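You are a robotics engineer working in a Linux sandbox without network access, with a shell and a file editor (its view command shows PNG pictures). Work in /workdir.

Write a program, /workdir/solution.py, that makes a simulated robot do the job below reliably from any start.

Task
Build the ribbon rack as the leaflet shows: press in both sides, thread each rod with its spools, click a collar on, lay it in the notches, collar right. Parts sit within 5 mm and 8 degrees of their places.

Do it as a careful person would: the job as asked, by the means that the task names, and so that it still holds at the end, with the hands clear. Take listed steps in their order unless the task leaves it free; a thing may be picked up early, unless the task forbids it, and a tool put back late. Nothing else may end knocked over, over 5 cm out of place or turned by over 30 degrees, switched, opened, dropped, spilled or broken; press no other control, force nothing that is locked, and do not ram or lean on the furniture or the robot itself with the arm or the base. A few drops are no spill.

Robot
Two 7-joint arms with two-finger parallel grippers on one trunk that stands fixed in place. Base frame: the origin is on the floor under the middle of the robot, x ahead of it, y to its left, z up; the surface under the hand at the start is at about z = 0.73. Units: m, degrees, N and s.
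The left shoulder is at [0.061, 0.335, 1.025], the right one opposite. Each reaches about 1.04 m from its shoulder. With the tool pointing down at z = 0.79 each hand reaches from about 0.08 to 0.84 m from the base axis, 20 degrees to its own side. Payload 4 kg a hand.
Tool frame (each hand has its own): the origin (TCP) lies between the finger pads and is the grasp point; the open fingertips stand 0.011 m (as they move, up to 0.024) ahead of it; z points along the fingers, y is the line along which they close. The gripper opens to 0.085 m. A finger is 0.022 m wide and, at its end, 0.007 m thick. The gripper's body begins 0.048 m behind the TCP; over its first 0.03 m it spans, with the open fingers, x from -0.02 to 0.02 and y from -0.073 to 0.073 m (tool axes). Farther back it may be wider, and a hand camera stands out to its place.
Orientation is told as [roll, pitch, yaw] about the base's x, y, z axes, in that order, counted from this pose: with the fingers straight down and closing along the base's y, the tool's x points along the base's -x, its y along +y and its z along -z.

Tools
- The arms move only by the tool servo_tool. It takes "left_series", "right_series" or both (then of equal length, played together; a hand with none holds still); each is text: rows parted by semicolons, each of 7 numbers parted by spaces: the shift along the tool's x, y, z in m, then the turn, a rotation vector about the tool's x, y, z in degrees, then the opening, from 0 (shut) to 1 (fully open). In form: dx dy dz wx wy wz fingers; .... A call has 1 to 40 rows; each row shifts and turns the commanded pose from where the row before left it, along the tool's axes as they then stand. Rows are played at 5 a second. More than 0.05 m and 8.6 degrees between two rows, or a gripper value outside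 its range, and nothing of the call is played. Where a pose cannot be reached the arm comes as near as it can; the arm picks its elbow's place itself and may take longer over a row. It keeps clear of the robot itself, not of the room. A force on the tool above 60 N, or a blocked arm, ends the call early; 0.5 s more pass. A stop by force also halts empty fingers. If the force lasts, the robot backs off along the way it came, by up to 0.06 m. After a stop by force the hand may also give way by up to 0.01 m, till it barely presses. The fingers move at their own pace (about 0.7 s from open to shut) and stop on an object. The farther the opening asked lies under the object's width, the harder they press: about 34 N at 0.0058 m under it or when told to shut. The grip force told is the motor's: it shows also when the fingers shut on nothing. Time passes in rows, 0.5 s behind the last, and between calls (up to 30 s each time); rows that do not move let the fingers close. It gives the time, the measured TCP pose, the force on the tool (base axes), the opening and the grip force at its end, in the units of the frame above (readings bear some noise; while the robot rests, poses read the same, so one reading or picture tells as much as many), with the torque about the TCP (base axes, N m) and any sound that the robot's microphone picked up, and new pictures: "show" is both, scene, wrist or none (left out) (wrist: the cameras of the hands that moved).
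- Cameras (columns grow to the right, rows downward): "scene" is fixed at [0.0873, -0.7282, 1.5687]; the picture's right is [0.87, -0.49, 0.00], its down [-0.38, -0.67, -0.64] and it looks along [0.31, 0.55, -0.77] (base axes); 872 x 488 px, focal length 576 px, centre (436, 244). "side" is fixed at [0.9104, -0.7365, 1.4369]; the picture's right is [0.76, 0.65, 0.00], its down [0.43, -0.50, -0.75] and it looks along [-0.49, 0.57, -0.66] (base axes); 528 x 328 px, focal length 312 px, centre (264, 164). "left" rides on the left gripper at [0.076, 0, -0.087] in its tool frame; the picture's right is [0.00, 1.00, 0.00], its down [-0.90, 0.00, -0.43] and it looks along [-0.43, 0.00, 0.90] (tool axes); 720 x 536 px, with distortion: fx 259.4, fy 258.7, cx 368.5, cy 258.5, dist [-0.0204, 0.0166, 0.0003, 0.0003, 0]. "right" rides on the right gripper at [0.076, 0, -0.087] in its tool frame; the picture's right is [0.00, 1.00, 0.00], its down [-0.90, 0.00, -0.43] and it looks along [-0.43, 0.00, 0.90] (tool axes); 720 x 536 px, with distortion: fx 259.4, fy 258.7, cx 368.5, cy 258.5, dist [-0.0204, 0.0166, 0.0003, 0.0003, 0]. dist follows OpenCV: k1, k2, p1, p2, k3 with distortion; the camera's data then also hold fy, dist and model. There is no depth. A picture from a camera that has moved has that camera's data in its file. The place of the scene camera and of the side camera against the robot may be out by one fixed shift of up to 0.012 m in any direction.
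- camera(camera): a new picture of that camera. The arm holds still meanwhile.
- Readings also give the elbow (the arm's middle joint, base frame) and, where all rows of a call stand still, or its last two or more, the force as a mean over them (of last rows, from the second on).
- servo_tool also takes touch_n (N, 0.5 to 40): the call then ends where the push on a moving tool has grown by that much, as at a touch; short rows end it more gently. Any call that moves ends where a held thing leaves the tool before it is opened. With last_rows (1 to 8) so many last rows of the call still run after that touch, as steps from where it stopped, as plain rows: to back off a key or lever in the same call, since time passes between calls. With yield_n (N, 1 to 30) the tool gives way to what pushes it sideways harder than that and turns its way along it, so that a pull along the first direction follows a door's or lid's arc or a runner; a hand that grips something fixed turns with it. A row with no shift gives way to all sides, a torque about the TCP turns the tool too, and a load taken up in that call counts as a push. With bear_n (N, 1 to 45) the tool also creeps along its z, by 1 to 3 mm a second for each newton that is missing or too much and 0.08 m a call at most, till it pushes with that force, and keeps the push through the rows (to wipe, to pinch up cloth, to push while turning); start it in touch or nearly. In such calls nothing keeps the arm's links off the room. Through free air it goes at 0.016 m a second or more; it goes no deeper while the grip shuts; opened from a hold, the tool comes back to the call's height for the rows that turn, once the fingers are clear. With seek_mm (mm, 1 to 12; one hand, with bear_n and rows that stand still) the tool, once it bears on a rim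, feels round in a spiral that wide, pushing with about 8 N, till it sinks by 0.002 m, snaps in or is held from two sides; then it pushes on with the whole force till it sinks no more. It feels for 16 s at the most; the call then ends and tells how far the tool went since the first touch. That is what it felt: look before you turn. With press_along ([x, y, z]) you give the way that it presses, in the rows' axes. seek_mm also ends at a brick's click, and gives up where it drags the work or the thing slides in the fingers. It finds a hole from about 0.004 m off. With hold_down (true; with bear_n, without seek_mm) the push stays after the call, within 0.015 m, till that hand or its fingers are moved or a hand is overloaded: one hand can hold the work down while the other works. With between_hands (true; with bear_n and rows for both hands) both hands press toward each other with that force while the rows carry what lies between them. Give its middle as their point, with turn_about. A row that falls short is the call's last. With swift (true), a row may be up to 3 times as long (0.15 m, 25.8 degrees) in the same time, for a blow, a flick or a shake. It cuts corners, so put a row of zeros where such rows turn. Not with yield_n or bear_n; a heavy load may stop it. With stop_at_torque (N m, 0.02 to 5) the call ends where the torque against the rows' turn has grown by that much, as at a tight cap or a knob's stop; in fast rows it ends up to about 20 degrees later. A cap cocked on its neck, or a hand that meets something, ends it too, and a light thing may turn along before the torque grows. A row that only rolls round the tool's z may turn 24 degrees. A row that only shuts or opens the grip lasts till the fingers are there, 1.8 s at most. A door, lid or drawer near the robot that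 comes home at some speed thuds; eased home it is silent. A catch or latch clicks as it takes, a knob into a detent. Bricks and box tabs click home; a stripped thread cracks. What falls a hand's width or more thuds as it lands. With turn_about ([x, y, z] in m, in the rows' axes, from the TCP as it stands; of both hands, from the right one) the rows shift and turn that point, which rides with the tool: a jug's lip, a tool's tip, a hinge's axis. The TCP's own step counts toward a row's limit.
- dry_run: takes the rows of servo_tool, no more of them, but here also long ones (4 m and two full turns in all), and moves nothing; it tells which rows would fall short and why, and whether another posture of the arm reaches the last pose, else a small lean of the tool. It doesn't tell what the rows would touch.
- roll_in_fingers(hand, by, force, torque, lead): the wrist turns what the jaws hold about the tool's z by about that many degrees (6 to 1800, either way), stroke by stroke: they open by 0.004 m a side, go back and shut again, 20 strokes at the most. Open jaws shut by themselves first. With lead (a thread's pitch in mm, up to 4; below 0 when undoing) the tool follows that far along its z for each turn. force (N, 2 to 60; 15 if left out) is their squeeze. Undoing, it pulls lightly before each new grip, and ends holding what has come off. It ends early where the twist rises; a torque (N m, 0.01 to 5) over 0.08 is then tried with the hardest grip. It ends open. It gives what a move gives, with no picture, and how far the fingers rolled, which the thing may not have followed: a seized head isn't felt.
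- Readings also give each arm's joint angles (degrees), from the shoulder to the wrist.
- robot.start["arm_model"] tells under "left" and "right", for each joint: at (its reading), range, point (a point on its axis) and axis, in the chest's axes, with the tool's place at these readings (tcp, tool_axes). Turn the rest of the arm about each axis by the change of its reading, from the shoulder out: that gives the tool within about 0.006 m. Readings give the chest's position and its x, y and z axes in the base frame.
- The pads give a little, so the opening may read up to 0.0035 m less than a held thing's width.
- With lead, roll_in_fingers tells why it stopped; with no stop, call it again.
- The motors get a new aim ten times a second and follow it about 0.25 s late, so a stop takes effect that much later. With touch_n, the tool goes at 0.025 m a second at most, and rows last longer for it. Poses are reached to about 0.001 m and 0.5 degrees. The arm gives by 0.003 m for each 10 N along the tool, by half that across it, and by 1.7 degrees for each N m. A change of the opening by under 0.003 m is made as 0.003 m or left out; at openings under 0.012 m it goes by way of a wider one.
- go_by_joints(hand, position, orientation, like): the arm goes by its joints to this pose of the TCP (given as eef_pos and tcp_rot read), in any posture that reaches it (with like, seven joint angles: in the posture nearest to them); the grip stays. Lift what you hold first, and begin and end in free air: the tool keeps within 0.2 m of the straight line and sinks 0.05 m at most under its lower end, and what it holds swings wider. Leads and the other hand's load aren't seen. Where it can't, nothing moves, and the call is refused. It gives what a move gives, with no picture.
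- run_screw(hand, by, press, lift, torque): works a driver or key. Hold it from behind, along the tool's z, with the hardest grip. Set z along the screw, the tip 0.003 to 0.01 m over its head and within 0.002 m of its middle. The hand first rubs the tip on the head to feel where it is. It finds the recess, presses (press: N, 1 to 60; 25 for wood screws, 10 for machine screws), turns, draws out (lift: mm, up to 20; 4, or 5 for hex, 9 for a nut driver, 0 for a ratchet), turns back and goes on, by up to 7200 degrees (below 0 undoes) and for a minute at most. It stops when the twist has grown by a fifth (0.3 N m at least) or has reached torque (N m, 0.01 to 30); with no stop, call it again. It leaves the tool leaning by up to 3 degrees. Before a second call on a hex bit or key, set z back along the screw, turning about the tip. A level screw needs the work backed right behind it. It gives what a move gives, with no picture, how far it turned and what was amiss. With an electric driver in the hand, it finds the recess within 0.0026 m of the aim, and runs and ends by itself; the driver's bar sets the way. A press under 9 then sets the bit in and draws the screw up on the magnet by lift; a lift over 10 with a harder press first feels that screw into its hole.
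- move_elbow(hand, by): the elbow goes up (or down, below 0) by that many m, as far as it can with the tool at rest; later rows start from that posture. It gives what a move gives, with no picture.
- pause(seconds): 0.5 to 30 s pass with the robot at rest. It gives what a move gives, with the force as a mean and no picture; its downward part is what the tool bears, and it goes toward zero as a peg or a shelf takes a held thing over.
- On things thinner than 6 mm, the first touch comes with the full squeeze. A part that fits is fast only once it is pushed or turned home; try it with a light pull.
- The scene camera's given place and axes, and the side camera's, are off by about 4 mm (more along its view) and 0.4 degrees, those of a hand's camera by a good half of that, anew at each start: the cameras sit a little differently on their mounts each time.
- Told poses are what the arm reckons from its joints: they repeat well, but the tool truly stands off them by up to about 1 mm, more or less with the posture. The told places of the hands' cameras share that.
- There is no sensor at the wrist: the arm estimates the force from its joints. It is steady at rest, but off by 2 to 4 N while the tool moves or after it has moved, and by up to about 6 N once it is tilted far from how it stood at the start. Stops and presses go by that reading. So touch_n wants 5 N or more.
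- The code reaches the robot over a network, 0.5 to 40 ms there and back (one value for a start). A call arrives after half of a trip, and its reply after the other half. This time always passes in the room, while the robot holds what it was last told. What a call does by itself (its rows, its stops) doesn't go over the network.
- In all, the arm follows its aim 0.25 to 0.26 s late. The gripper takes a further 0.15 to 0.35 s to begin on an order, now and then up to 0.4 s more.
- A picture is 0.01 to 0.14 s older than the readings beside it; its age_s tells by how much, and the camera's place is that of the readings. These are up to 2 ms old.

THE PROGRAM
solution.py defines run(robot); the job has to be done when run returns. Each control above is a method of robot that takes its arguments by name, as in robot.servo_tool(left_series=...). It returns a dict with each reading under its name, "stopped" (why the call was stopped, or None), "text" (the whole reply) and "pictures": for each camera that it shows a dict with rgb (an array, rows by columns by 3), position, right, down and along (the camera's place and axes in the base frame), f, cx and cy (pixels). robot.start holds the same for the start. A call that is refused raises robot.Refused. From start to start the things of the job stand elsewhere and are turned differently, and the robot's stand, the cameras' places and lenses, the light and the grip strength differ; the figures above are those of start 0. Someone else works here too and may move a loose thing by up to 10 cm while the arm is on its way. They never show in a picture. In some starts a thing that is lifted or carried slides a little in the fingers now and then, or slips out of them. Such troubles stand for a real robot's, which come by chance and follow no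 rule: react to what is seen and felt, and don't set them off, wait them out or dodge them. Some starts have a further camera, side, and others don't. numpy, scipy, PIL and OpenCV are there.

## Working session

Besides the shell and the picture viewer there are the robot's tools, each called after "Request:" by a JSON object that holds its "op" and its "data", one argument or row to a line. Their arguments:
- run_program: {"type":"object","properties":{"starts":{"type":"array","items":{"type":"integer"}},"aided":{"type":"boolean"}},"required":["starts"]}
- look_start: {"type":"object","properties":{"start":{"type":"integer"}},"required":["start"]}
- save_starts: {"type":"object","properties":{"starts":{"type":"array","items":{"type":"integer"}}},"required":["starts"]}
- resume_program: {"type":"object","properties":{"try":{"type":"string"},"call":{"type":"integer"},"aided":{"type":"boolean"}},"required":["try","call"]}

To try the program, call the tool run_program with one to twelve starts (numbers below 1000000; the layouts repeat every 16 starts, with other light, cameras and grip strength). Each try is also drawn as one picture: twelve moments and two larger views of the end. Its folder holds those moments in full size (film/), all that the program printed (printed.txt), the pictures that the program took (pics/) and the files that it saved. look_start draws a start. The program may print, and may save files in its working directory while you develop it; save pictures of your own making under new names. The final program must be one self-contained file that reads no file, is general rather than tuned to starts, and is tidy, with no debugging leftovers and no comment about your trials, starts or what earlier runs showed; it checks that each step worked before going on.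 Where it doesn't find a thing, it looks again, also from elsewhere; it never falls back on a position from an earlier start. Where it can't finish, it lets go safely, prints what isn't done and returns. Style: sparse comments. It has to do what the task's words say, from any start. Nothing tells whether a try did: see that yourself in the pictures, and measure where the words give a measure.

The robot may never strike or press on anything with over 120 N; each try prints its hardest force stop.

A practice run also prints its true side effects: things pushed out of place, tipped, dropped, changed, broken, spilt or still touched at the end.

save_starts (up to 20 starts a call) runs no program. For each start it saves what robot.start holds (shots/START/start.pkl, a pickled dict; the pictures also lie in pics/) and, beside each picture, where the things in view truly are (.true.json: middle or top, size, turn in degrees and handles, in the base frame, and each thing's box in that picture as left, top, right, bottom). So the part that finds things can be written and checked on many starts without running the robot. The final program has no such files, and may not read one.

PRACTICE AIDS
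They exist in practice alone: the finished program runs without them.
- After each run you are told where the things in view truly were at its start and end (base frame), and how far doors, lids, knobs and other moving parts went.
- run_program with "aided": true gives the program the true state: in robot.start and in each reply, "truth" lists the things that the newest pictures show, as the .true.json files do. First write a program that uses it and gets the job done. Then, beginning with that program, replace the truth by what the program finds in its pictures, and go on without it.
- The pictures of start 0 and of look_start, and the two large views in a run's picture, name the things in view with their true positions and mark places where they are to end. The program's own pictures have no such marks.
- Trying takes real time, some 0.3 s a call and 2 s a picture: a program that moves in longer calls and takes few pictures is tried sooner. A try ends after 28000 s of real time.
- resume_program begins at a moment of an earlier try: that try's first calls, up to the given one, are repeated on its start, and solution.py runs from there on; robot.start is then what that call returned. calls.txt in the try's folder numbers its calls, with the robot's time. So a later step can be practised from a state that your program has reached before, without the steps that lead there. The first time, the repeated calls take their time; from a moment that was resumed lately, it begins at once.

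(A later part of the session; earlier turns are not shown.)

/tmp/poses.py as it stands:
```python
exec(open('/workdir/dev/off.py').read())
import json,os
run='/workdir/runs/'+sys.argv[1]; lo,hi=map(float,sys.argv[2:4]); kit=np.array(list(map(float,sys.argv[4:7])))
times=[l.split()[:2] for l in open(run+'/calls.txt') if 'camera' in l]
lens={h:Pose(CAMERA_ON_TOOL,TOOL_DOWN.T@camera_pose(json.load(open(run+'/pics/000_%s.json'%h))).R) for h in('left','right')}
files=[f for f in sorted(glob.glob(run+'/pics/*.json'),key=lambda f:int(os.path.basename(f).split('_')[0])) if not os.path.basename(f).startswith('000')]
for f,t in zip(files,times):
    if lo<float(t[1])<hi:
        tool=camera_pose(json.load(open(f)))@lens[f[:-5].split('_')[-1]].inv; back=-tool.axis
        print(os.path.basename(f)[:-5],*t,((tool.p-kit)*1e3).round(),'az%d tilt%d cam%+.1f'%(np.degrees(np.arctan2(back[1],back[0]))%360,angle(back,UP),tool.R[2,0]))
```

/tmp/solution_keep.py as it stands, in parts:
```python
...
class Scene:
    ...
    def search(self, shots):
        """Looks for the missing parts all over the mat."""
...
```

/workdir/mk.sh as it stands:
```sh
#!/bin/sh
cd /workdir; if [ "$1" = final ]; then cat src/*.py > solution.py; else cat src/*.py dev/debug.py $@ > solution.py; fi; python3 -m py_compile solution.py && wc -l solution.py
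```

```bash
cd /workdir; awk '$1>195 && $1<400' runs/049_start150/log.txt | cut -c1-230
```

```text
 203.6   shot 25 left bias [-0.9 -1.1  0.1] j [  0.  69.   5.  48. -65.  73. -69.]
 203.6   fit block 67/44 moved [-0.5  0.2  0.7] tilt 0.0
 203.6   measure az97 tilt54 cam-0.8 hold [-0.1 -0.1  0.1] [-0.   0.5  0. ] gap 11.2 supports 14/94 28/87 18/104 19/79 13/122 23/73 67/44
 206.7      left [ 90.9 150.5 100.1] F [-0.3 -2.3 -3. ] gap 11.2 
 208.8      left [ 92.  150.4  94.6] F [-0.3 -1.2 -2.7] gap 11.2 stopped in row 8 (left hand): the force on the tool changed by as much as was asked; the commanded pose now lies on the row's line, as far along as the tool got
 210.2      left [ 91.8 150.7 116. ] F [-0.5 -1.  -2.8] gap 11.2 
 211.8      left [ 92.1 151.9  99.9] F [-0.4 -1.6 -2.1] gap 11.2 
 213.9      left [ 91.  152.2  94.9] F [ 0.  -0.7  3.5] gap 11.2 
 215.1      left [ 91.5 152.1  94.8] F [ 0.3 -1.6 -2. ] gap 11.2 stopped in row 4 (left hand): the force on the tool changed by as much as was asked; the commanded pose now lies on the row's line, as far along as the tool got
 216.6      left [ 90.9 151.6 115.7] F [ 0.7 -1.  -3. ] gap 11.2 
 218.1      left [ 90.6 149.3  99.9] F [ 0.3 -1.2 -3.1] gap 11.2 
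 220.2      left [ 91.9 148.7  90.2] F [-0.3 -2.4 -1.5] gap 11.2 
 221.9      left [ 91.5 149.1  77.5] F [-0.2 -2.1 -3.6] gap 11.2 
 221.9   lower None
 225.1   shot 26 left bias [-1.  -1.  -0.1] j [  1.  68.   4.  49. -64.  72. -69.]
 225.1   fit rod 83/116 moved [-0.2 -0.6 -0. ] tilt 0.0
 225.1 PRESS_SIDE left
 225.1   TAKE side [   4.1 -124.8   48.3] 1.86 right az180 tilt8 cam+0.1 in part [21.2  0.  75.9] open 18
 234.0   shot 27 right bias [ 0.2  0.3 -0.4] j [  7.  52. -17.  60. -18.  63.  24.]
 234.0   fit side 76/100 moved [0. 1. 0.] tilt 0.0
 245.3   shot 28 right bias [ 0.2 -0.1 -0.6] j [ 24.  62. -14.  42. -18.  70.  34.]
 245.3   fit base 97/107 moved [0.5 0.7 0.2] tilt 0.0
 245.3   measure az181 tilt8 cam+0.1 hold [-0.3 -0.   0. ] [-0.  -0.3 -0.1] gap 10.0 supports 25/62 20/55 24/46 31/52 30/55 23/56 97/107
 247.8      right [25.8 62.7 99.6] F [-2.3  0.   0.3] gap 10.0 
 249.9      right [25.7 62.4 87.7] F [-1.1  1.1  0.3] gap 10.0 
 251.2      right [25.5 62.4 84.4] F [-2.2  0.4  1.1] gap 10.0 
 251.2   lower None
 252.3      right [25.6 62.4 84.3] F [-2.7  0.   4.1] gap 10.0 
 253.4      right [25.7 62.5 84.2] F [-3.3 -0.3  6.5] gap 10.0 
 254.6      right [26.2 62.7 84. ] F [-3.4 -0.5  8.6] gap 10.0 
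 255.7      right [26.6 62.6 83.6] F [-3.4 -0.9 11.2] gap 10.0 
 256.8      right [26.6 62.7 83.6] F [-5.3 -1.7 14. ] gap 10.0 
 257.9      right [26.6 62.7 83.6] F [-6.5 -2.4 16.4] gap 10.0 
 259.0      right [26.5 62.8 83.5] F [-8.  -3.1 20. ] gap 10.0 
 260.1      right [26.5 62.8 83.5] F [-9.1 -3.6 22.4] gap 10.0 
 261.2      right [26.6 62.8 83.3] F [-11.   -4.5  26. ] gap 10.0 
 262.3      right [26.7 62.9 82.9] F [-11.8  -6.1  28. ] gap 10.0 
 263.4      right [27.2 62.8 80.7] F [-11.5  -6.2  30. ] gap 10.0 
 264.5      right [27.9 62.8 78.9] F [-10.6  -5.4  30.5] gap 10.0 
 265.6      right [28.6 62.8 77.4] F [-9.3 -5.8 30.4] gap 10.0 
 266.7      right [28.9 62.7 75.1] F [-9.2 -5.  30.8] gap 10.0 
 267.8      right [29.7 62.7 72.2] F [-7.1 -5.8 30.2] gap 10.0 
 268.9      right [29.7 62.5 70.5] F [-7.1 -6.  30.8] gap 10.0 
 270.0      right [30.4 62.8 67.8] F [-6.2 -5.4 31. ] gap 10.0 
 271.1      right [30.8 62.9 65.7] F [-6.3 -4.9 30.4] gap 10.0 
 272.2      right [31.2 62.8 63.4] F [-6.6 -5.8 30.2] gap 10.0 
 273.4      right [31.4 62.8 61.1] F [-3.8 -4.1 30.2] gap 10.0 
 274.5      right [31.7 62.6 57.9] F [-3.8 -2.9 29.9] gap 10.0 
 275.6      right [31.8 62.9 56.1] F [-4.1 -5.2 30.3] gap 10.0 
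 276.7      right [32.1 62.6 53.4] F [-4.5 -4.9 30.3] gap 10.0 
 277.8      right [32.2 62.7 51.4] F [-3.4 -4.4 31.9] gap 10.0 
 278.9      right [32.4 62.8 49.3] F [-3.2 -3.9 31.5] gap 10.0 
 280.2      right [31.9 62.6 49.4] F [ 2.1 -0.5 15.1] gap 10.0 
 281.3      right [29.9 62.6 49.5] F [2.8 0.6 9.9] gap 10.0 
 282.4      right [28.2 62.4 49.7] F [2.4 0.8 5.3] gap 10.0 
 283.5      right [27.2 62.4 49.5] F [ 0.4 -0.5  3.5] gap 10.0 
 283.5   press False
 283.5 TROUBLE press_side the side does not snap in
 283.5 PRESS_SIDE left
 285.9   shot 29 right bias [ 0.2  0.3 -0.5] j [ 24.  63. -15.  40. -18.  71.  34.]
 285.9   fit base 65/106 moved [-3.  -0.3 -0. ] tilt 0.0
 285.9   measure az179 tilt7 cam+0.1 hold [-0.9 -0.1 -2.3] [-0.   2.2  0. ] gap 10.0 supports 25/59 15/57 13/46 18/46 17/58 17/55 65/106
 288.4      right [23.6 62.7 96.8] F [-1.3  0.2  0.9] gap 10.0 
 290.5      right [23.7 62.4 85.3] F [-1.7 -0.6  0.9] gap 10.0 
 291.8      right [23.3 61.7 82. ] F [-0.5 -1.9 -0.2] gap 10.0 
 291.8   lower None
 292.9      right [23.4 62.2 79.1] F [-0.3 -0.6 -0.1] gap 10.0 
 294.0      right [23.3 62.2 76.8] F [-0.8 -1.6  0.9] gap 10.0 
 295.1      right [23.5 62.3 74.1] F [-1.7 -0.3  1.3] gap 10.0 
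 296.2      right [23.6 62.1 72. ] F [-2.1 -0.1  1.3] gap 10.0 
 297.3      right [23.5 62.1 69.4] F [-2.1 -1.   0.3] gap 10.0 
 298.4      right [23.3 62.  66.6] F [-1.1 -0.7  1. ] gap 10.0 
 299.5      right [23.4 62.2 64.3] F [-0.8 -0.2  0.1] gap 10.0 
 300.6      right [23.4 62.3 62. ] F [-2.4 -0.3  1.1] gap 10.0 
 301.7      right [23.6 62.1 59.8] F [-2.7 -0.3  1.2] gap 10.0 
 302.8      right [23.6 62.  59.8] F [-4.4 -1.1  5.3] gap 10.0 
 303.9      right [23.5 62.1 59.8] F [-4.3 -1.9  7.6] gap 10.0 
 305.0      right [23.6 62.1 59.8] F [-5.6 -2.7 11.1] gap 10.0 
 306.1      right [23.6 62.1 59.8] F [-6.6 -3.2 13.4] gap 10.0 
 307.2      right [23.7 62.1 59.8] F [-8.1 -4.1 17.3] gap 10.0 
 308.4      right [24.2 62.1 59.4] F [-7.1 -2.8 18.3] gap 10.0 
 309.5      right [25.6 62.3 58.6] F [-4.9 -3.2 19.7] gap 10.0 
 310.6      right [26.  62.3 58.1] F [-5.2 -4.  23.7] gap 10.0 
 311.7      right [26.  62.3 58.1] F [-6.6 -4.8 26.1] gap 10.0 
 312.8      right [26.  62.3 58.1] F [-8.8 -6.1 30. ] gap 10.0 
 313.9      right [26.7 62.3 56.5] F [-7.7 -6.3 29.3] gap 10.0 
 315.0      right [27.2 62.5 55.3] F [-7.1 -5.8 30.2] gap 10.0 
 316.1      right [27.3 62.5 53.3] F [-6.8 -6.3 31.2] gap 10.0 
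 317.2      right [27.4 62.5 53.1] F [-8.6 -7.3 34. ] gap 10.0 
 318.3      right [28.9 63.9 48.2] F [-10.   -5.3  29.8] gap 10.0 
 319.4      right [28.9 64.  48. ] F [-10.1  -5.9  31.3] gap 10.0 
 320.5      right [28.8 64.1 47.7] F [-12.9  -7.8  35.4] gap 10.0 
 321.8      right [29.7 63.8 49.2] F [-2.7 -3.4 16.7] gap 10.0 
 322.9      right [29.7 63.5 50.2] F [ 1.9 -1.6  7.5] gap 10.0 
 324.0      right [28.3 63.6 50.7] F [ 1.3 -0.7  5.7] gap 10.0 
 325.1      right [26.3 63.6 51.2] F [-1.1 -0.4  3.5] gap 10.0 
 325.1   press False
 325.1 TROUBLE press_side the side does not snap in
 325.1 PUT_AWAY <<run_path>.Arm object at 0x7fc54571c190>
 329.1   shot 30 right bias [ 0.2  0.3 -0.8] j [  7.  56. -16.  58. -17.  64.  23.]
 329.1   measure az177 tilt4 cam+0.1 hold [-0. -0. -0.] [0. 0. 0.] gap 10.0 supports 18/66 18/66 14/61 15/46 20/46 17/47 26/56
 344.4   shot 31 right bias [ 0.3  0.2 -0.3] j [ 14.  63. -20.  41. -19.  72.   9.]
 344.4   measure az201 tilt6 cam+0.1 hold [-0. -0. -0.] [0. 0. 0.] gap 10.0 supports 17/63 21/61 13/61 15/46 12/46 13/44 22/49
 344.4   dry: right hand would fall short: row 3 (row 3: joint 4 at its end (1 is at the shoulder); short by 0.007 m and 1.0 degrees; no clear posture reaches the last pose from here; it does with the tool turned by [13.0, -7.0, 1
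 344.4   dry: right hand would fall short: row 3 (row 3: joint 4 at its end (1 is at the shoulder); short by 0.008 m and 1.0 degrees; no clear posture reaches the last pose from here; it does with the tool turned by [13.0, -7.0, 1
 344.4   dry: right hand would fall short: row 4 (row 4: joint 4 at its end (1 is at the shoulder); short by 0.006 m and 1.0 degrees; no clear posture reaches the last pose from here; it does with the tool turned by [13.0, -7.0, 1
 360.1   SWING right [ 18.  58. -18.  15. -17. 101.   4.] [21. 20.  0. 84.  0. 75. 21.]
 363.8   dry: right hand would fall short: row 6 (row 6: joint 4 at its end (1 is at the shoulder); short by 0.006 m and 0.0 degrees; no clear posture reaches the last pose from here; it does with the tool turned by [13.0, -7.0, 1
 363.8   dry: right hand would fall short: row 6 (row 6: joint 4 at its end (1 is at the shoulder); short by 0.006 m and 0.0 degrees; no clear posture reaches the last pose from here; it does with the tool turned by [13.0, -7.0, 1
 363.8   dry: right hand would fall short: row 6 (row 6: joint 4 at its end (1 is at the shoulder); short by 0.007 m and 0.0 degrees; no clear posture reaches the last pose from here; it does with the tool turned by [13.0, -7.0, 1
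 375.4      right [-194.5 -127.1   46. ] F [-1.6 -1.3  1.8] gap 10.0 stopped in row 12 (right hand): the force on the tool changed by as much as was asked; the commanded pose now lies on the row's line, as far along as the tool go
 378.7      right [-194.2 -126.8   96.6] F [-0.7 -0.5  0.4] gap 18.0  heard: thud
 378.7 LOOK_AGAIN
 381.5   shot 32 right bias [ 0.1  0.  -0.5] j [ -5.  44.  -4.  54.  -2.  84. -17.]
 384.9   shot 33 right bias [ 0.3 -0.3 -0.8] j [ -38.   31.  -36.   96.    3.   43. -103.]
 387.9   shot 34 right bias [ 0.5 -0.  -0.8] j [   3.   28.  -32.  102.  -21.   19. -108.]
 391.4   shot 35 right bias [ 0.5 -0.  -0.5] j [ -6.  63. -30.  41.  17.  80. -83.]
```

```bash
cd /workdir; for s in 166 182 198; do echo == $s; sed -n '/PRESS_SIDE left/,/WITHDRAW/p' runs/049_start$s/log.txt | cut -c1-200 | head -75; done
```

```text
== 166
 179.1 PRESS_SIDE left
 179.1   TAKE side [   3.7 -123.9   47.9] 1.86 right az179 tilt7 cam+0.1 in part [21.2  0.  75.9] open 18
 188.0   shot 19 right bias [-0.2  0.7 -0.4] j [16. 50.  3. 60.  1. 62. 14.]
 188.0   fit side 81/109 moved [ 0.2  1.7 -0.1] tilt 0.0
 199.4   shot 20 right bias [-0.   0.4 -0.5] j [30. 61.  5. 42.  1. 70. 28.]
 199.4   fit base 98/103 moved [-0.4  1.6 -0.2] tilt 0.1
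 199.4   measure az181 tilt8 cam+0.1 hold [-0.6  0.1 -0.3] [-0.  -0.8  0.1] gap 10.1 supports 25/57 22/53 31/47 32/47 28/62 31/62 98/103
 202.0      right [25.1 64.  97.1] F [-0.3  0.4 -0.3] gap 10.1 
 204.1      right [25.2 64.8 86.3] F [-1.2 -0.8 -0.1] gap 10.1 
 205.4      right [25.3 64.7 83.2] F [ 0.3 -0.6  1.1] gap 10.1 
 205.4   lower None
 206.5      right [25.5 64.7 83.1] F [ 0.  -0.9  4.5] gap 10.1 
 207.6      right [25.6 64.7 83. ] F [-0.9 -1.4  7.3] gap 10.1 
 208.7      right [26.4 64.8 82.4] F [-1.2 -2.1 10. ] gap 10.1 
 209.8      right [26.3 64.8 82.3] F [-1.9 -2.6 12.3] gap 10.1 
 210.9      right [26.3 64.9 82.3] F [-3.1 -3.  14.8] gap 10.1 
 212.1      right [26.2 64.9 82.2] F [-4.6 -3.9 18.1] gap 10.1 
 213.2      right [26.2 65.  82.2] F [-5.6 -4.5 20.5] gap 10.1 
 214.3      right [26.2 65.1 82.2] F [-7.3 -5.1 24. ] gap 10.1 
 215.4      right [26.2 65.3 82.1] F [-8.6 -5.9 26.4] gap 10.1 
 216.5      right [26.5 65.5 81.1] F [-10.5  -7.5  28.7] gap 10.1 
 217.6      right [26.8 65.5 80.3] F [-10.   -7.6  28.6] gap 10.1 
 218.7      right [27.8 65.  77.3] F [-8.4 -5.3 30.6] gap 10.1 
 219.8      right [28.3 64.7 75.1] F [-6.5 -6.2 27.8] gap 10.1 
 220.9      right [28.8 65.2 73.5] F [-6.2 -7.8 27.9] gap 10.1 
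 222.0      right [29.4 64.9 70.5] F [-5.5 -6.1 29.8] gap 10.1 
 223.1      right [29.2 64.4 68.4] F [-5.1 -6.1 29. ] gap 10.1  heard: snap
 224.4      right [29.3 64.4 68.4] F [-0.7 -2.7 14.6] gap 10.1 
 225.5      right [29.3 64.4 68.4] F [ 2.9 -0.8  7.4] gap 10.1 
 226.6      right [28.7 64.5 68.4] F [ 3.8 -0.2  4. ] gap 10.1 
 226.6   press True
 230.3   shot 21 right bias [-0.3  0.8 -0.3] j [32. 64.  5. 36.  0. 73. 29.]
 230.3   fit base 91/159 moved [-0.   0.7 -0.2] tilt 0.1
 230.3 PRESS_SIDE right
 230.3   TAKE side [   3.7 -173.9   47.9] 0.04 right az84 tilt0 cam-0.0 in part [22.  0. 76.] open 26
 234.2   shot 22 right bias [-0.3  0.4 -0.4] j [10. 55.  2. 50.  2. 75.  8.]
 234.2   fit side 83/136 moved [-0.4  1.7 -0.4] tilt 0.0
 245.1   shot 23 right bias [-0.4  0.4 -0.3] j [22. 63.  3. 37.  2. 80. 20.]
 245.1   fit base 87/167 moved [ 0.1  0.  -0.3] tilt 0.1
 245.1   measure az89 tilt0 cam+0.0 hold [-0.1  0.1  0.3] [0.  0.1 0.2] gap 10.1 supports 36/56 20/60 27/45 27/44 32/46 26/47 87/167
 247.6      right [ 25.4 -58.2  98.1] F [-0.3  0.3 -0.8] gap 10.1 
 249.7      right [ 25.5 -58.4  88. ] F [ 1.1 -1.4  0.7] gap 10.1 
 251.0      right [ 25.8 -58.3  84.2] F [-0.4 -0.2 -0.6] gap 10.1 
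 251.0   lower None
 252.1      right [ 25.9 -58.2  84.1] F [-1.  -0.4  3.3] gap 10.1 
 253.2      right [ 26.  -58.2  84. ] F [-1.7 -0.9  5.8] gap 10.1 
 254.3      right [ 26.1 -58.3  83.8] F [-1.6 -0.4  8. ] gap 10.1 
 255.4      right [ 25.5 -58.3  82.7] F [-6.  -2.6 11.7] gap 10.1  heard: snap
 256.5      right [ 25.6 -58.3  82.7] F [-3.2 -1.5  5.2] gap 10.1 
 257.6      right [ 25.6 -58.3  82.7] F [-1.6 -0.9  1.8] gap 10.1 
 257.6   press True
 260.8   shot 24 right bias [-0.4  0.7 -0.6] j [20. 61.  3. 38.  2. 82. 18.]
 260.8   fit base 84/282 moved [ 0.5  0.1 -0.2] tilt 0.1
 260.8 WITHDRAW
== 182
 183.5 PRESS_SIDE left
 183.5   TAKE side [   3.9 -125.4   48.1] 1.68 right az180 tilt8 cam+0.1 in part [21.2 -0.  75.9] open 18
 189.1   shot 19 right bias [ 0.1 -0.4 -0.4] j [14. 50. -2. 61. -4. 61. 16.]
 189.1   fit side 82/112 moved [0.3 0.1 0. ] tilt 0.0
 200.3 TROUBLE press_side the right arm fell short
 200.3 PRESS_SIDE left
 201.6   shot 20 right bias [ 0.  -0.4 -0.4] j [28. 61.  0. 41. -3. 71. 29.]
 201.6   fit base 96/107 moved [ 1.1 -0.1  0.6] tilt 0.0
 201.6   measure az184 tilt8 cam+0.1 hold [ 0.1 -1.1 24.9] [-0.1 -1.  -0.5] gap 10.4 supports 40/60 38/60 39/41 38/56 25/59 33/60 96/107
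 203.7   shot 21 right bias [-0.2 -0.1 -0.4] j [28. 61.  1. 42. -4. 70. 30.]
 203.7   fit base 97/107 moved [-0.3  0.2  0.1] tilt 0.0
 203.7   measure az178 tilt8 cam+0.1 hold [ 0.1  1.  -0.5] [ 0.  -0.2  0.2] gap 9.9 supports 43/63 23/59 28/65 32/68 29/71 29/72 97/107
 203.7 CHOKE 0.024493132535212875
 205.7      right [ 23.3  35.9 118.3] F [-1.1  1.5  1.1] gap 9.9 stopped in row 4 (right hand): the force on the tool changed by as much as was asked; the commanded pose now lies on the row's line, as
 207.0      right [ 23.3  35.8 118.3] F [-0.9  1.4  0.5] gap 14.0 
 209.1      right [23.6 35.2 93.2] F [-0.2  0.7  0.7] gap 14.0 
 210.8      right [23.6 35.2 93.3] F [-0.7  0.3  1.5] gap 9.9 
 212.1      right [ 23.5  35.2 108.4] F [-0.8 -0.3 -0.9] gap 9.9 
 213.2   shot 22 right bias [ 0.   0.1 -0.2] j [29. 60.  1. 44. -4. 68. 30.]
 213.2   fit base 98/105 moved [0.2 0.  0. ] tilt 0.0
 213.2   measure az179 tilt8 cam+0.2 hold [ 0.3  0.7 -0.4] [0.1 0.4 0.1] gap 9.9 supports 41/66 32/60 26/46 27/56 28/60 27/64 98/105
 215.7      right [20.9 61.4 97.9] F [-1.2 -0.8  0.5] gap 9.9 
 217.8      right [21.5 61.7 87.4] F [-1.1  0.9  1. ] gap 9.9 
 219.2      right [21.9 61.7 83.8] F [0.4 0.3 2.4] gap 9.9 
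 219.2   lower None
 220.2      right [21.9 61.7 83.8] F [-0.4 -0.1  5.3] gap 9.9 
 221.3      right [22.  61.8 83.7] F [-1.1 -0.5  7.7] gap 9.9 
 222.5      right [22.  61.9 83.6] F [-2.1 -1.  11.3] gap 9.9 
 223.6      right [22.1 61.8 83.6] F [-3.  -0.8 13.4] gap 9.9 
 224.7      right [22.3 61.9 83.3] F [-3.9 -1.1 16.7] gap 9.9 
 225.8      right [22.3 62.  83.3] F [-5.8 -2.  19.4] gap 9.9 
 226.9      right [22.3 62.1 83. ] F [-7.1 -2.9 22. ] gap 9.9 
 228.0      right [24.4 63.  82.3] F [-5.5 -2.1 24.1] gap 9.9  heard: snap
 229.1      right [24.4 63.  82.3] F [-1.5  0.4 12.8] gap 9.9 
 230.2      right [24.4 63.  82.3] F [1.1 1.7 6.7] gap 9.9 
 231.3      right [24.  62.7 82.3] F [1.6 1.8 4.2] gap 9.9 
 231.3   press True
 234.7   shot 23 right bias [ 0.1 -0.4 -0.5] j [30. 63.  1. 35. -3. 75. 31.]
 234.7   fit base 91/187 moved [ 2.8  1.1 -0.5] tilt 0.0
 234.7 LOOK_AGAIN
 239.3   shot 24 right bias [ 0.2 -0.3 -0.6] j [  1.  48.  -2.  43.  -6.  92. -13.]
 243.3   shot 25 right bias [ 0.2 -0.6 -0.4] j [ -32.   27.  -38.   92.   -8.   49. -118.]
 246.4   shot 26 right bias [ 0.5 -0.5 -0.3] j [  9.  30. -33.  92. -28.  34. -99.]
 249.8   shot 27 right bias [ 0.2 -0.4 -0.7] j [ -6.  62. -37.  44.  10.  75. -80.]
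 259.0   shot 28 left bias [-0.6  0.1 -0.5] j [ 16.  24. -34.  99.  14.  36. 115.]
 261.4   shot 29 left bias [-0.8  0.1 -0.3] j [ 28.  48. -29.  59.   1.  75. 113.]
 263.6   shot 30 left bias [-1.1 -0.1 -0.3] j [ 28.  62. -35.  50. -16.  81. 101.]
 266.7   shot 31 left bias [-1.6 -0.2 -0.2] j [-8. 49. -8. 43. -6. 80. 17.]
 266.7   review 0/0 0/0 0/0 0/0 0/0 0/0 0/0 0/0 86/1465 78/601 77/653 79/557 79/614 93/412 88/433 90/411 90/610 81/457 85/486 93/575 91/242 87/603 83/372 93/574 88/334 85/212 93/216 90/234 lost
 266.7   search
 266.7 PRESS_SIDE right
 266.7   TAKE side [   4.1 -175.4   48.2] 0.21 right az156 tilt0 cam+0.0 in part [22.  0. 76.] open 26
 278.0   shot 32 right bias [-0.1  0.  -0.4] j [ 8. 55. -4. 49. -3. 75. 11.]
 278.0   fit side 86/136 moved [-0.1  0.1  0.1] tilt 0.0
 288.7   shot 33 right bias [ 0.1  0.2 -0.2] j [20. 64. -3. 35. -2. 81. 21.]
 288.7   fit base 79/169 moved [0.5 0.4 0.3] tilt 0.1
 288.7   measure az3 tilt0 cam-0.0 hold [-0.4 -0.1  4.5] [ 0.1  3.1 -0.1] gap 9.9 supports 22/62 37/60 23/29 35/47 36/47 31/46 79/169
 290.6   shot 34 right bias [-0.2 -0.3 -0.1] j [20. 69. -3. 24. -2. 90. 21.]
 290.6   fit base 85/167 moved [-0.1 -0.4 -0.1] tilt 0.1
 290.6   measure az6 tilt3 cam-0.1 hold [-0.2 -0.  -0.1] [-0.   0.6 -0. ] gap 9.9 supports 38/57 38/62 28/28 37/44 33/44 36/45 85/167
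 293.1      right [ 30.7 -61.  103.7] F [-0.9  1.2 -0.4] gap 9.9 
 295.2      right [ 31.1 -60.3  92.3] F [-0.2  0.  -0.2] gap 9.9 
 296.4      right [ 31.1 -60.3  89. ] F [-0.9  0.5  1.1] gap 9.9 stopped in row 4 (right hand): the force on the tool changed by as much as was asked; the commanded pose now lies on the row's line, as
 296.4   lower None
 297.5      right [ 31.2 -60.3  88.9] F [-1.2  0.3  2.3] gap 9.9 
 298.6      right [ 31.3 -60.2  88.8] F [-1.5  0.2  6.1] gap 9.9 
 299.7      right [ 31.3 -60.2  88.8] F [-2.3 -0.3  8.7] gap 9.9 
 300.8      right [ 31.7 -60.   88.5] F [-3.1 -0.4 12. ] gap 9.9 
 301.9      right [ 31.7 -59.9  88.5] F [-5.5 -1.  15.1] gap 9.9 
 303.0      right [ 31.7 -59.9  88.5] F [-6.7 -1.6 17.8] gap 9.9 
 304.1      right [ 31.7 -59.8  88.5] F [-8.7 -2.2 21.7] gap 9.9 
 305.2      right [ 31.7 -59.9  88.4] F [-9.4 -1.7 23.9] gap 9.9 
 306.3      right [ 31.6 -59.6  88.4] F [-11.6  -3.2  28.1] gap 9.9 
 307.4      right [ 31.6 -59.8  88.3] F [-12.3  -2.8  30.5] gap 9.9 
 308.6      right [ 32.1 -59.8  87.1] F [-11.5  -3.5  32.6] gap 9.9 
== 198
 176.7 PRESS_SIDE left
 176.7   TAKE side [   4.3 -124.9   47.9] 1.88 right az179 tilt7 cam+0.1 in part [21.2 -0.  75.9] open 18
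 185.6   shot 19 right bias [ 0.1  0.3 -0.6] j [  7.  52. -17.  60. -17.  63.  24.]
 185.6   fit side 78/100 moved [-0.3  0.7 -0.2] tilt 0.0
 196.8   shot 20 right bias [ 0.1  0.3 -0.7] j [ 24.  62. -14.  42. -18.  70.  35.]
 196.8   fit base 97/105 moved [-0.8  0.6 -0.3] tilt 0.0
 196.8   measure az180 tilt8 cam+0.1 hold [-0.4  0.1  0.5] [ 0.  -0.3  0. ] gap 9.9 supports 28/53 29/54 24/40 41/53 35/61 27/66 97/105
 199.4      right [24.3 62.5 99.1] F [0.3 0.  0.2] gap 9.9 
 201.5      right [23.9 61.9 87.1] F [-0.9 -1.1 -1.5] gap 9.9 
 202.8      right [23.9 62.  84.5] F [ 0.2 -1.5 -0.5] gap 9.9 
 202.8   lower None
 203.9      right [24.2 62.2 84. ] F [ 0.3 -1.1  3.2] gap 9.9 
 205.1      right [24.1 62.5 84. ] F [ 0.2 -1.7  6.3] gap 9.9 
 206.2      right [24.3 62.5 83.9] F [-0.3 -1.2  9.3] gap 9.9 
 207.3      right [24.9 62.6 83.2] F [ 0.  -2.2 11.6] gap 9.9 
 208.4      right [24.9 62.7 83.2] F [-2.  -3.2 14.4] gap 9.9 
 209.5      right [24.9 62.8 83.1] F [-3.9 -4.3 17.9] gap 9.9 
 210.6      right [24.9 62.7 83.1] F [-3.4 -3.8 19.8] gap 9.9 
 211.7      right [24.9 62.7 83. ] F [-5.  -4.5 23.4] gap 9.9 
 212.8      right [24.8 62.7 83. ] F [-6.1 -5.  25.8] gap 9.9 
 214.0      right [24.8 62.9 82.9] F [-8.  -6.  29.2] gap 9.9 
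 215.1      right [25.  63.2 82.7] F [-10.1  -7.2  31.8] gap 9.9 
 216.2      right [25.1 63.2 81.8] F [-10.6  -7.2  31.9] gap 9.9 
 217.3      right [25.8 62.6 77.6] F [-10.5  -9.3  29.8] gap 9.9  heard: snap
 218.6      right [25.9 62.5 77.6] F [-3.5 -5.4 13.5] gap 9.9 
 219.7      right [25.9 62.5 77.6] F [-0.4 -3.5  6.3] gap 9.9 
 220.8      right [25.9 62.5 77.7] F [ 1.5 -2.4  2.6] gap 9.9 
 220.8   press True
 224.5   shot 21 right bias [-0.2  0.5 -0.4] j [ 27.  64. -13.  35. -16.  75.  35.]
 224.5   fit base 86/177 moved [ 0.3  0.7 -0.2] tilt 0.0
 224.5 PRESS_SIDE right
 224.5   TAKE side [   4.3 -174.8   47.9] 0.04 right az54 tilt0 cam-0.0 in part [22. -0. 76.] open 26
 228.4   shot 22 right bias [ 0.1  0.3 -0.6] j [  3.  57. -17.  49. -14.  76.  16.]
 228.4   fit side 77/129 moved [-0.2  0.7 -0.4] tilt 0.0
 239.3   shot 23 right bias [-0.   0.3 -0.4] j [ 17.  64. -14.  38. -13.  79.  26.]
 239.3   fit base 80/174 moved [ 0.3  0.1 -0.4] tilt 0.0
 239.3   measure az146 tilt0 cam+0.0 hold [-0.5  0.   0.1] [ 0.1 -0.   0. ] gap 9.9 supports 31/54 17/53 23/45 22/45 23/46 25/46 80/174
 241.8      right [ 26.3 -59.8  98.5] F [ 1.   0.  -0.2] gap 9.9 
 244.0      right [ 24.6 -60.3  87.9] F [ 0.2 -0.5 -1.1] gap 9.9 
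 245.3      right [ 25.1 -60.6  84.4] F [0.9 0.2 2.6] gap 9.9 
 245.3   lower None
 246.4      right [ 25.3 -60.5  84.4] F [ 0.2 -0.1  5.5] gap 9.9 
 247.5      right [ 25.6 -60.1  84.3] F [-0.8 -0.5  9. ] gap 9.9 
 248.6      right [ 25.9 -60.3  84. ] F [ 0.7 -0.4 11.2] gap 9.9 
 249.7      right [ 25.9 -60.2  83.9] F [-0.7 -0.9 13.9] gap 9.9 
 250.8      right [ 25.9 -60.2  83.9] F [-2.7 -1.5 17.8] gap 9.9 
 251.9      right [ 25.8 -60.1  83.9] F [-4.1 -2.  20.4] gap 9.9 
 253.1      right [ 25.8 -60.   83.8] F [-6.3 -2.7 24.3] gap 9.9 
 254.2      right [ 25.8 -60.   83.8] F [-8.9 -2.9 27.3] gap 9.9 
 255.3      right [ 26.  -60.2  83.7] F [-11.3  -3.7  31. ] gap 9.9 
 256.4      right [ 26.5 -59.8  81.9] F [-12.4  -4.8  30.6] gap 9.9 
 257.5      right [ 26.9 -60.   81.2] F [-9.4 -4.8 30.9] gap 9.9 
 258.6      right [ 27.5 -60.1  78.8] F [-8.2 -2.5 30.8] gap 9.9 
 259.7      right [ 28.3 -60.   76.4] F [-7.1 -5.8 31.2] gap 9.9 
 260.9      right [ 28.4 -60.2  74.6] F [-7.3 -4.2 32.1] gap 9.9 
 262.0      right [ 29.1 -60.   72.3] F [-6.2 -2.3 34. ] gap 9.9 
 263.1      right [ 29.3 -60.1  70.3] F [-5.4 -4.3 33.7] gap 9.9 
 264.2      right [ 29.7 -60.3  68. ] F [-4.6 -4.7 32.6] gap 9.9 
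 265.3      right [ 29.9 -60.1  65.8] F [-4.2 -4.  33.5] gap 9.9 
 266.4      right [ 30.1 -60.4  61.9] F [-4.  -4.9 31.5] gap 9.9  heard: snap
 267.7      right [ 30.2 -60.4  61.9] F [ 2.  -1.7 14.8] gap 9.9 
 268.8      right [ 29.5 -60.6  61.9] F [3.7 1.3 6.9] gap 9.9 
 269.9      right [ 29.1 -60.6  61.9] F [ 4.5 -0.4  6.2] gap 9.9 
 269.9   press True
 273.6   shot 24 right bias [ 0.   0.2 -0.4] j [ 15.  62. -14.  41. -12.  78.  24.]
 273.6   fit base 79/246 moved [-0.5  0.   0.2] tilt 0.0
 273.6 WITHDRAW
```

```bash
cd /workdir; cat > /tmp/presses.py <<'EOF'
import glob,re
rows=[]
for f in sorted(glob.glob('/workdir/runs/*/log.txt')):
    if int(f.split('/')[-2][:3])<17: continue
    on=False; seq=[]; att=''
    for l in open(f):
        if 'PRESS_SIDE' in l: on=True; seq=[]
        elif re.search(r'THREAD|STAND|LOOK_AGAIN|PUT_AWAY|LAY',l): on=False
        if not on: continue
        m=re.search(r'measure (az\d+ tilt\d+ cam\S+) hold \[(.*?)\]',l)
        if m: att=m.group(1)
        if 'lower None' in l: seq=seq[-1:]
        m=re.search(r'(left|right) \[(.*?)\] F \[(.*?)\]',l)
        if m: seq.append((list(map(float,m.group(2).split())),list(map(float,m.group(3).split())),'snap' in l))
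        if re.search(r'press (True|False)',l) and seq:
            k=next((i for i,s in enumerate(seq) if s[2]),None)
            last=seq[k] if k is not None else min(seq,key=lambda s:s[0][2])
            rows.append((f.split('/')[-2],att,'snap' if k is not None else 'NONE',l.split()[-1],seq[0][0][2],last[0][2],last[0][0],max(s[1][2]-seq[0][1][2] for s in seq)))
import numpy as np
print(len(rows))
sl=np.array([r[4]-r[5] for r in rows]); print('slide hist',np.histogram(sl,[-1,3,6,10,15,20,25,30,50]))
for r in rows:
    if r[4]-r[5]>12 or r[2]=='NONE': print('%-14s %-22s %s %-5s z0 %.0f z %.0f x %.0f Fmax %.0f'%r)
print('F hist',np.histogram([r[7] for r in rows],[0,10,15,20,25,30,35,40,45,60]))
EOF
python3 /tmp/presses.py
```

```text
108
slide hist (array([44, 13, 13, 17,  4,  6,  7,  4]), array([-1,  3,  6, 10, 15, 20, 25, 30, 50]))
017_start60    az25 tilt0 cam-0.0     snap True  z0 86 z 72 x 29 Fmax 29
017_start63    az140 tilt0 cam+0.0    snap True  z0 82 z 66 x 28 Fmax 29
020_start59    az40 tilt0 cam-0.0     snap True  z0 84 z 57 x 31 Fmax 31
021_start50    az166 tilt0 cam+0.0    snap True  z0 84 z 55 x 33 Fmax 30
021_start50    az98 tilt0 cam+0.0     snap True  z0 85 z 55 x 30 Fmax 36
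021_start77    az108 tilt0 cam+0.0    snap True  z0 83 z 61 x 31 Fmax 28
022_start3     az9 tilt0 cam-0.0      snap True  z0 84 z 56 x 30 Fmax 29
026_start4     az179 tilt23 cam+0.4   snap True  z0 83 z 70 x 29 Fmax 31
026_start9     az179 tilt8 cam+0.1    snap True  z0 85 z 64 x 31 Fmax 32
029_start81    az127 tilt0 cam+0.0    snap True  z0 84 z 63 x 32 Fmax 32
029_start86    az167 tilt0 cam+0.0    snap True  z0 83 z 69 x 29 Fmax 28
029_start92    az147 tilt0 cam+0.0    snap True  z0 84 z 54 x 32 Fmax 34
029_start95    az153 tilt0 cam+0.0    snap True  z0 84 z 64 x 32 Fmax 31
031_start101   az113 tilt0 cam+0.0    snap True  z0 82 z 52 x 33 Fmax 31
031_start105   az197 tilt0 cam+0.0    snap True  z0 83 z 70 x 30 Fmax 32
031_start109   az226 tilt0 cam+0.0    snap True  z0 84 z 55 x 31 Fmax 33
031_start110   az284 tilt0 cam-0.0    snap True  z0 84 z 71 x 28 Fmax 31
031_start96    az314 tilt0 cam-0.0    snap True  z0 84 z 69 x 31 Fmax 29
036_start102   az178 tilt7 cam+0.1    snap True  z0 84 z 69 x 28 Fmax 29
036_start102   az123 tilt0 cam+0.0    snap True  z0 84 z 69 x 29 Fmax 29
036_start106   az27 tilt0 cam-0.0     snap True  z0 84 z 53 x 33 Fmax 32
036_start106   az170 tilt0 cam+0.0    snap True  z0 84 z 67 x 31 Fmax 30
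036_start108   az180 tilt0 cam+0.0    snap True  z0 83 z 68 x 29 Fmax 30
037_start102   az179 tilt8 cam+0.1    snap True  z0 82 z 69 x 23 Fmax 30
040_start128   az317 tilt0 cam-0.0    snap True  z0 84 z 56 x 30 Fmax 32
040_start128   az167 tilt0 cam+0.0    snap True  z0 85 z 62 x 28 Fmax 31
045_start134   az178 tilt7 cam+0.1    snap True  z0 84 z 59 x 30 Fmax 32
049_start150   az181 tilt8 cam+0.1    NONE False z0 84 z 49 x 32 Fmax 31
049_start150   az179 tilt7 cam+0.1    NONE False z0 82 z 48 x 29 Fmax 36
049_start166   az181 tilt8 cam+0.1    snap True  z0 83 z 68 x 29 Fmax 30
049_start198   az146 tilt0 cam+0.0    snap True  z0 84 z 62 x 30 Fmax 31
F hist (array([ 1, 11, 13, 15, 38, 27,  3,  0,  0]), array([ 0, 10, 15, 20, 25, 30, 35, 40, 45, 60]))
```

```bash
cd /workdir; ./mk.sh final; cmp solution.py /tmp/solution_final_039.py && echo same
```

```text
2213 solution.py
same
```

Request:
{"op": "run_program", "data": {
  "starts": [154]
}}

```text
start 154: the program ran to its end; ended at 1556 s after 628 calls; force stops 0; side effects: rr rod0 on the floor; rr spool01 on the floor; rr spool02 on the floor; rr spool12 on the floor; rr spool23 on the floor; picture: runs/050_start154/film.png
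truly, at the start (base frame, m): spool rod middle [0.419, -0.015, 0.815], turned -90.0 degrees; red ribbon spool middle [0.491, -0.385, 0.75], turned 152.0 degrees; gold ribbon spool middle [0.514, 0.205, 0.75], turned -90.0 degrees; green ribbon spool middle [0.562, -0.568, 0.75], turned 75.0 degrees; white ribbon spool middle [0.663, 0.129, 0.75], turned 143.0 degrees; spool rod middle [0.519, -0.014, 0.815], turned -94.0 degrees; blue ribbon spool middle [0.431, 0.109, 0.75], turned -179.0 degrees; white ribbon spool middle [0.459, -0.507, 0.75], turned -78.0 degrees; pink ribbon spool middle [0.409, 0.276, 0.75], turned 160.0 degrees; red ribbon spool middle [0.625, 0.287, 0.75], turned -81.0 degrees; spool rod middle [0.513, -0.041, 0.751], turned 70.0 degrees; green ribbon spool middle [0.514, 0.12, 0.75], turned -90.0 degrees; pink ribbon spool middle [0.419, -0.4, 0.75], turned -90.0 degrees; gold ribbon spool middle [0.704, -0.427, 0.75], turned 86.0 degrees; blue ribbon spool middle [0.577, -0.396, 0.75], turned 145.0 degrees; stepped rack side middle [0.529, -0.275, 0.787], turned -90.0 degrees
truly, at the end (base frame, m): spool rod middle [0.511, -0.361, 0.021], turned -30.0 degrees; red ribbon spool middle [0.491, -0.385, 0.75], turned 152.0 degrees; green ribbon spool middle [0.506, -0.385, 0.03], turned 136.0 degrees; white ribbon spool middle [0.663, 0.129, 0.75], turned 143.0 degrees; spool rod middle [0.519, -0.014, 0.815], turned -94.0 degrees; blue ribbon spool middle [0.424, 0.122, 0.75], turned 145.0 degrees; white ribbon spool middle [0.459, -0.507, 0.75], turned -78.0 degrees; red ribbon spool middle [0.625, 0.287, 0.75], turned -81.0 degrees; spool rod middle [0.619, -0.015, 0.815], turned -74.0 degrees; green ribbon spool middle [0.514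, 0.12, 0.75], turned -90.0 degrees; pink ribbon spool middle [0.419, -0.4, 0.75], turned -90.0 degrees; gold ribbon spool middle [0.704, -0.427, 0.75], turned 86.0 degrees; blue ribbon spool middle [0.941, 0.606, 0.011], turned -146.0 degrees; stepped rack side middle [0.531, -0.089, 0.795], turned -90.0 degrees; stepped rack side middle [0.53, -0.212, 0.795], turned -90.0 degrees; black stop collar middle [0.434, 0.05, 0.745], turned -90.0 degrees
Given up (not found: rod). Still to do: click its collar on, lay the back rod in its notches, thread the middle rod, click its collar on, lay the middle rod in its notches, thread the front rod, click its collar on, lay the front rod in its notches.
```

View /workdir/runs/050_start154/film.png

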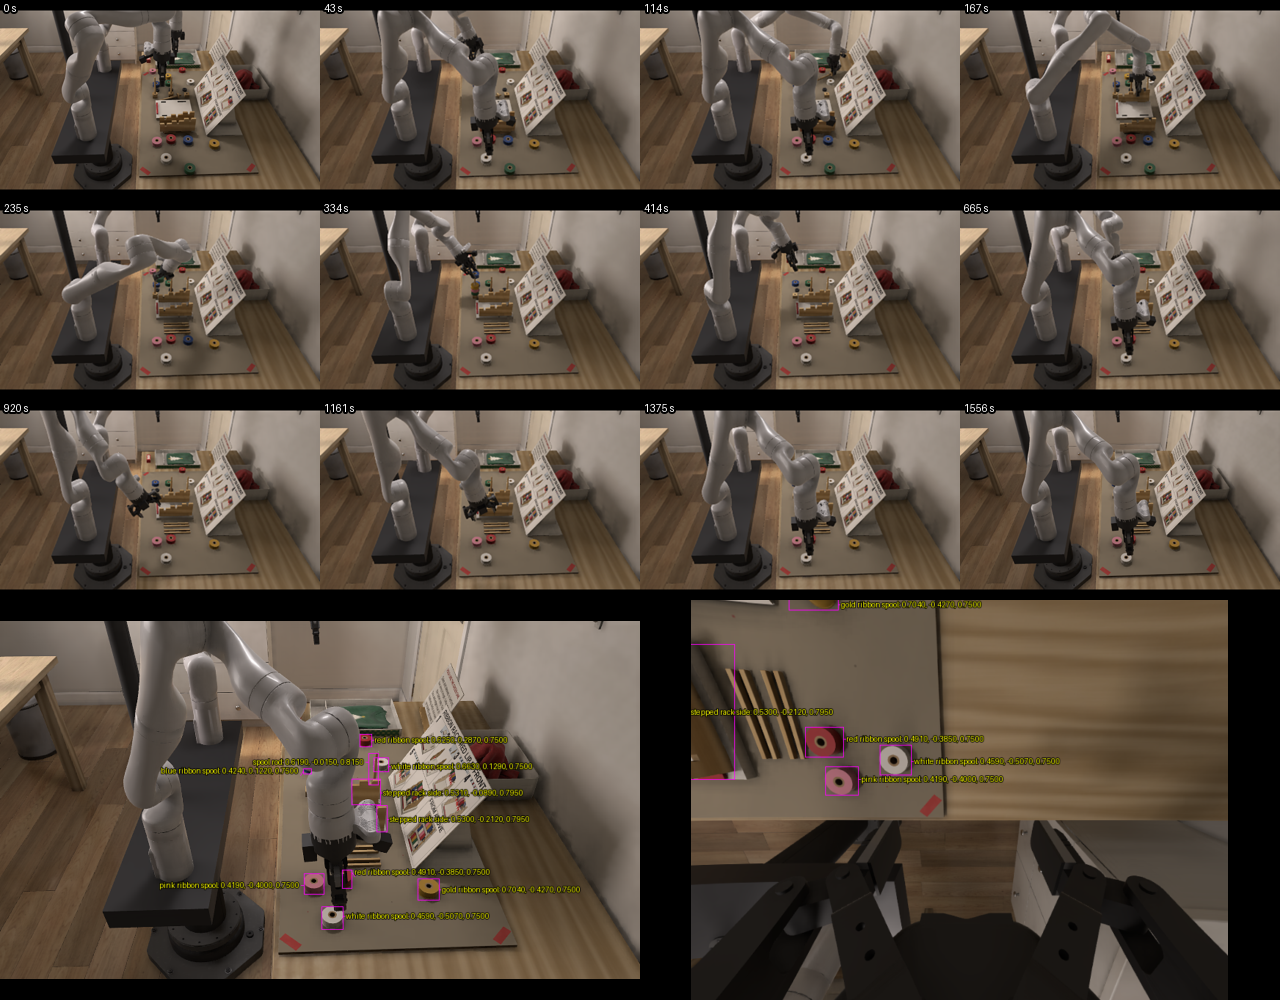

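```bash
cd /workdir; python3 /tmp/poses.py 050_start154 230 520 0.525 -0.15 0.739; grep -n "" runs/050_start154/calls.txt | awk '$2>340 && $2<470' | cut -d: -f2 | tr '\n' ';'
```

```text
155_right 131 234.5 [-77.  82. 183.] az299 tilt37 cam+0.6
162_right 137 248.8 [-105.  131.  183.] az299 tilt37 cam+0.6
165_right 140 252.4 [-115.  422.   83.] az269 tilt37 cam+0.6
173_right 147 266.1 [-87.  78. 183.] az290 tilt38 cam+0.6
179_right 153 279.5 [-106.  131.  184.] az290 tilt37 cam+0.6
184_right 157 283.9 [ -8. 351.  83.] az299 tilt37 cam+0.6
192_right 164 297.1 [-77.  81. 183.] az299 tilt37 cam+0.6
198_right 170 309.4 [-105.  130.  184.] az299 tilt37 cam+0.6
202_right 173 316.7 [  51. -242.   81.] az90 tilt37 cam+0.6
209_right 180 331.7 [-165.  155.  185.] az160 tilt38 cam+0.6
216_right 186 342.8 [-111.  136.  184.] az159 tilt38 cam+0.6
220_right 190 348.1 [ 85. 201.  85.] az151 tilt14 cam+0.3
228_right 197 360.6 [-155.  152.  189.] az157 tilt14 cam+0.3
234_right 203 370.2 [-111.  136.  183.] az158 tilt16 cam+0.3
249_right 217 387.8 [-103.  126.  139.] az294 tilt60 cam-0.9
260_right 227 402.3 [  35. -218.  224.] az50 tilt20 cam+0.2
263_right 230 405.3 [ -76. -196.  236.] az114 tilt13 cam+0.1
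268_right 234 416.1 [-106.  133.  257.] az183 tilt26 cam-0.3
272_right 238 426.5 [ 44.  78. 256.] az292 tilt23 cam-0.3
278_left 243 437.3 [-69. 192. 250.] az181 tilt19 cam-0.3
282_left 247 446.7 [  0. 305. 233.] az239 tilt2 cam+0.0
285_left 250 448.9 [ 20. 254. 271.] az82 tilt29 cam-0.4
288_left 253 453.0 [ 32. 165. 264.] az20 tilt7 cam-0.1
294_right 258 493.4 [-123.  120.  200.] az173 tilt15 cam-0.2
297_right 261 495.5 [-67. 163. 193.] az86 tilt18 cam+0.0
300_right 264 497.7 [-48.  74. 191.] az326 tilt10 cam+0.2
303_right 267 499.6 [-10.  69. 193.] az344 tilt22 cam+0.3
306_right 270 501.8 [-100.    1.  180.] az260 tilt27 cam+0.3
184 340.9 s servo_tool;185 342.8 s servo_tool;186 342.8 s camera;187 345.4 s servo_tool;188 345.4 s dry_run;189 348.1 s servo_tool;190 348.1 s camera;191 350.1 s servo_tool;192 352.4 s servo_tool;193 354.1 s servo_tool;194 356.2 s servo_tool;195 356.3 s dry_run;196 360.6 s servo_tool;197 360.6 s camera;198 363.0 s servo_tool;199 365.1 s servo_tool;200 367.2 s servo_tool;201 368.7 s servo_tool;202 370.2 s servo_tool;203 370.2 s camera;204 371.5 s servo_tool;205 371.5 s dry_run;206 373.4 s servo_tool;207 375.7 s servo_tool;208 376.8 s servo_tool;209 377.9 s servo_tool;210 379.1 s servo_tool;211 380.2 s servo_tool;212 381.3 s servo_tool;213 382.8 s servo_tool;214 384.6 s servo_tool;215 384.6 s dry_run;216 387.7 s servo_tool;217 387.8 s camera;218 389.7 s servo_tool;219 392.2 s servo_tool;220 394.3 s servo_tool;221 396.4 s servo_tool;222 396.5 s dry_run;223 397.7 s servo_tool;224 399.0 s servo_tool;225 399.0 s dry_run;226 402.3 s servo_tool;227 402.3 s camera;228 402.4 s dry_run;229 405.3 s servo_tool;230 405.3 s camera;231 405.5 s dry_run;232 414.0 s servo_tool;233 416.1 s servo_tool;234 416.1 s camera;235 416.3 s dry_run;236 424.8 s servo_tool;237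 426.5 s servo_tool;238 426.5 s camera;239 426.6 s dry_run;240 431.2 s servo_tool;241 431.2 s dry_run;242 437.3 s servo_tool;243 437.3 s camera;244 437.5 s dry_run;245 446.0 s servo_tool;246 446.7 s servo_tool;247 446.7 s camera;248 446.8 s dry_run;249 448.9 s servo_tool;250 448.9 s camera;251 449.1 s dry_run;252 453.0 s servo_tool;253 453.0 s camera;
```

```bash
cd /workdir; cat > solution.py <<'EOF'
def run(robot):
    print("\n".join(l for l in robot.start["text"].splitlines() if not l.startswith(("left_", "chest ax"))))
    for c in ("scene", "right"):
        robot.camera(camera=c)
EOF
```

```text
(no output)
```

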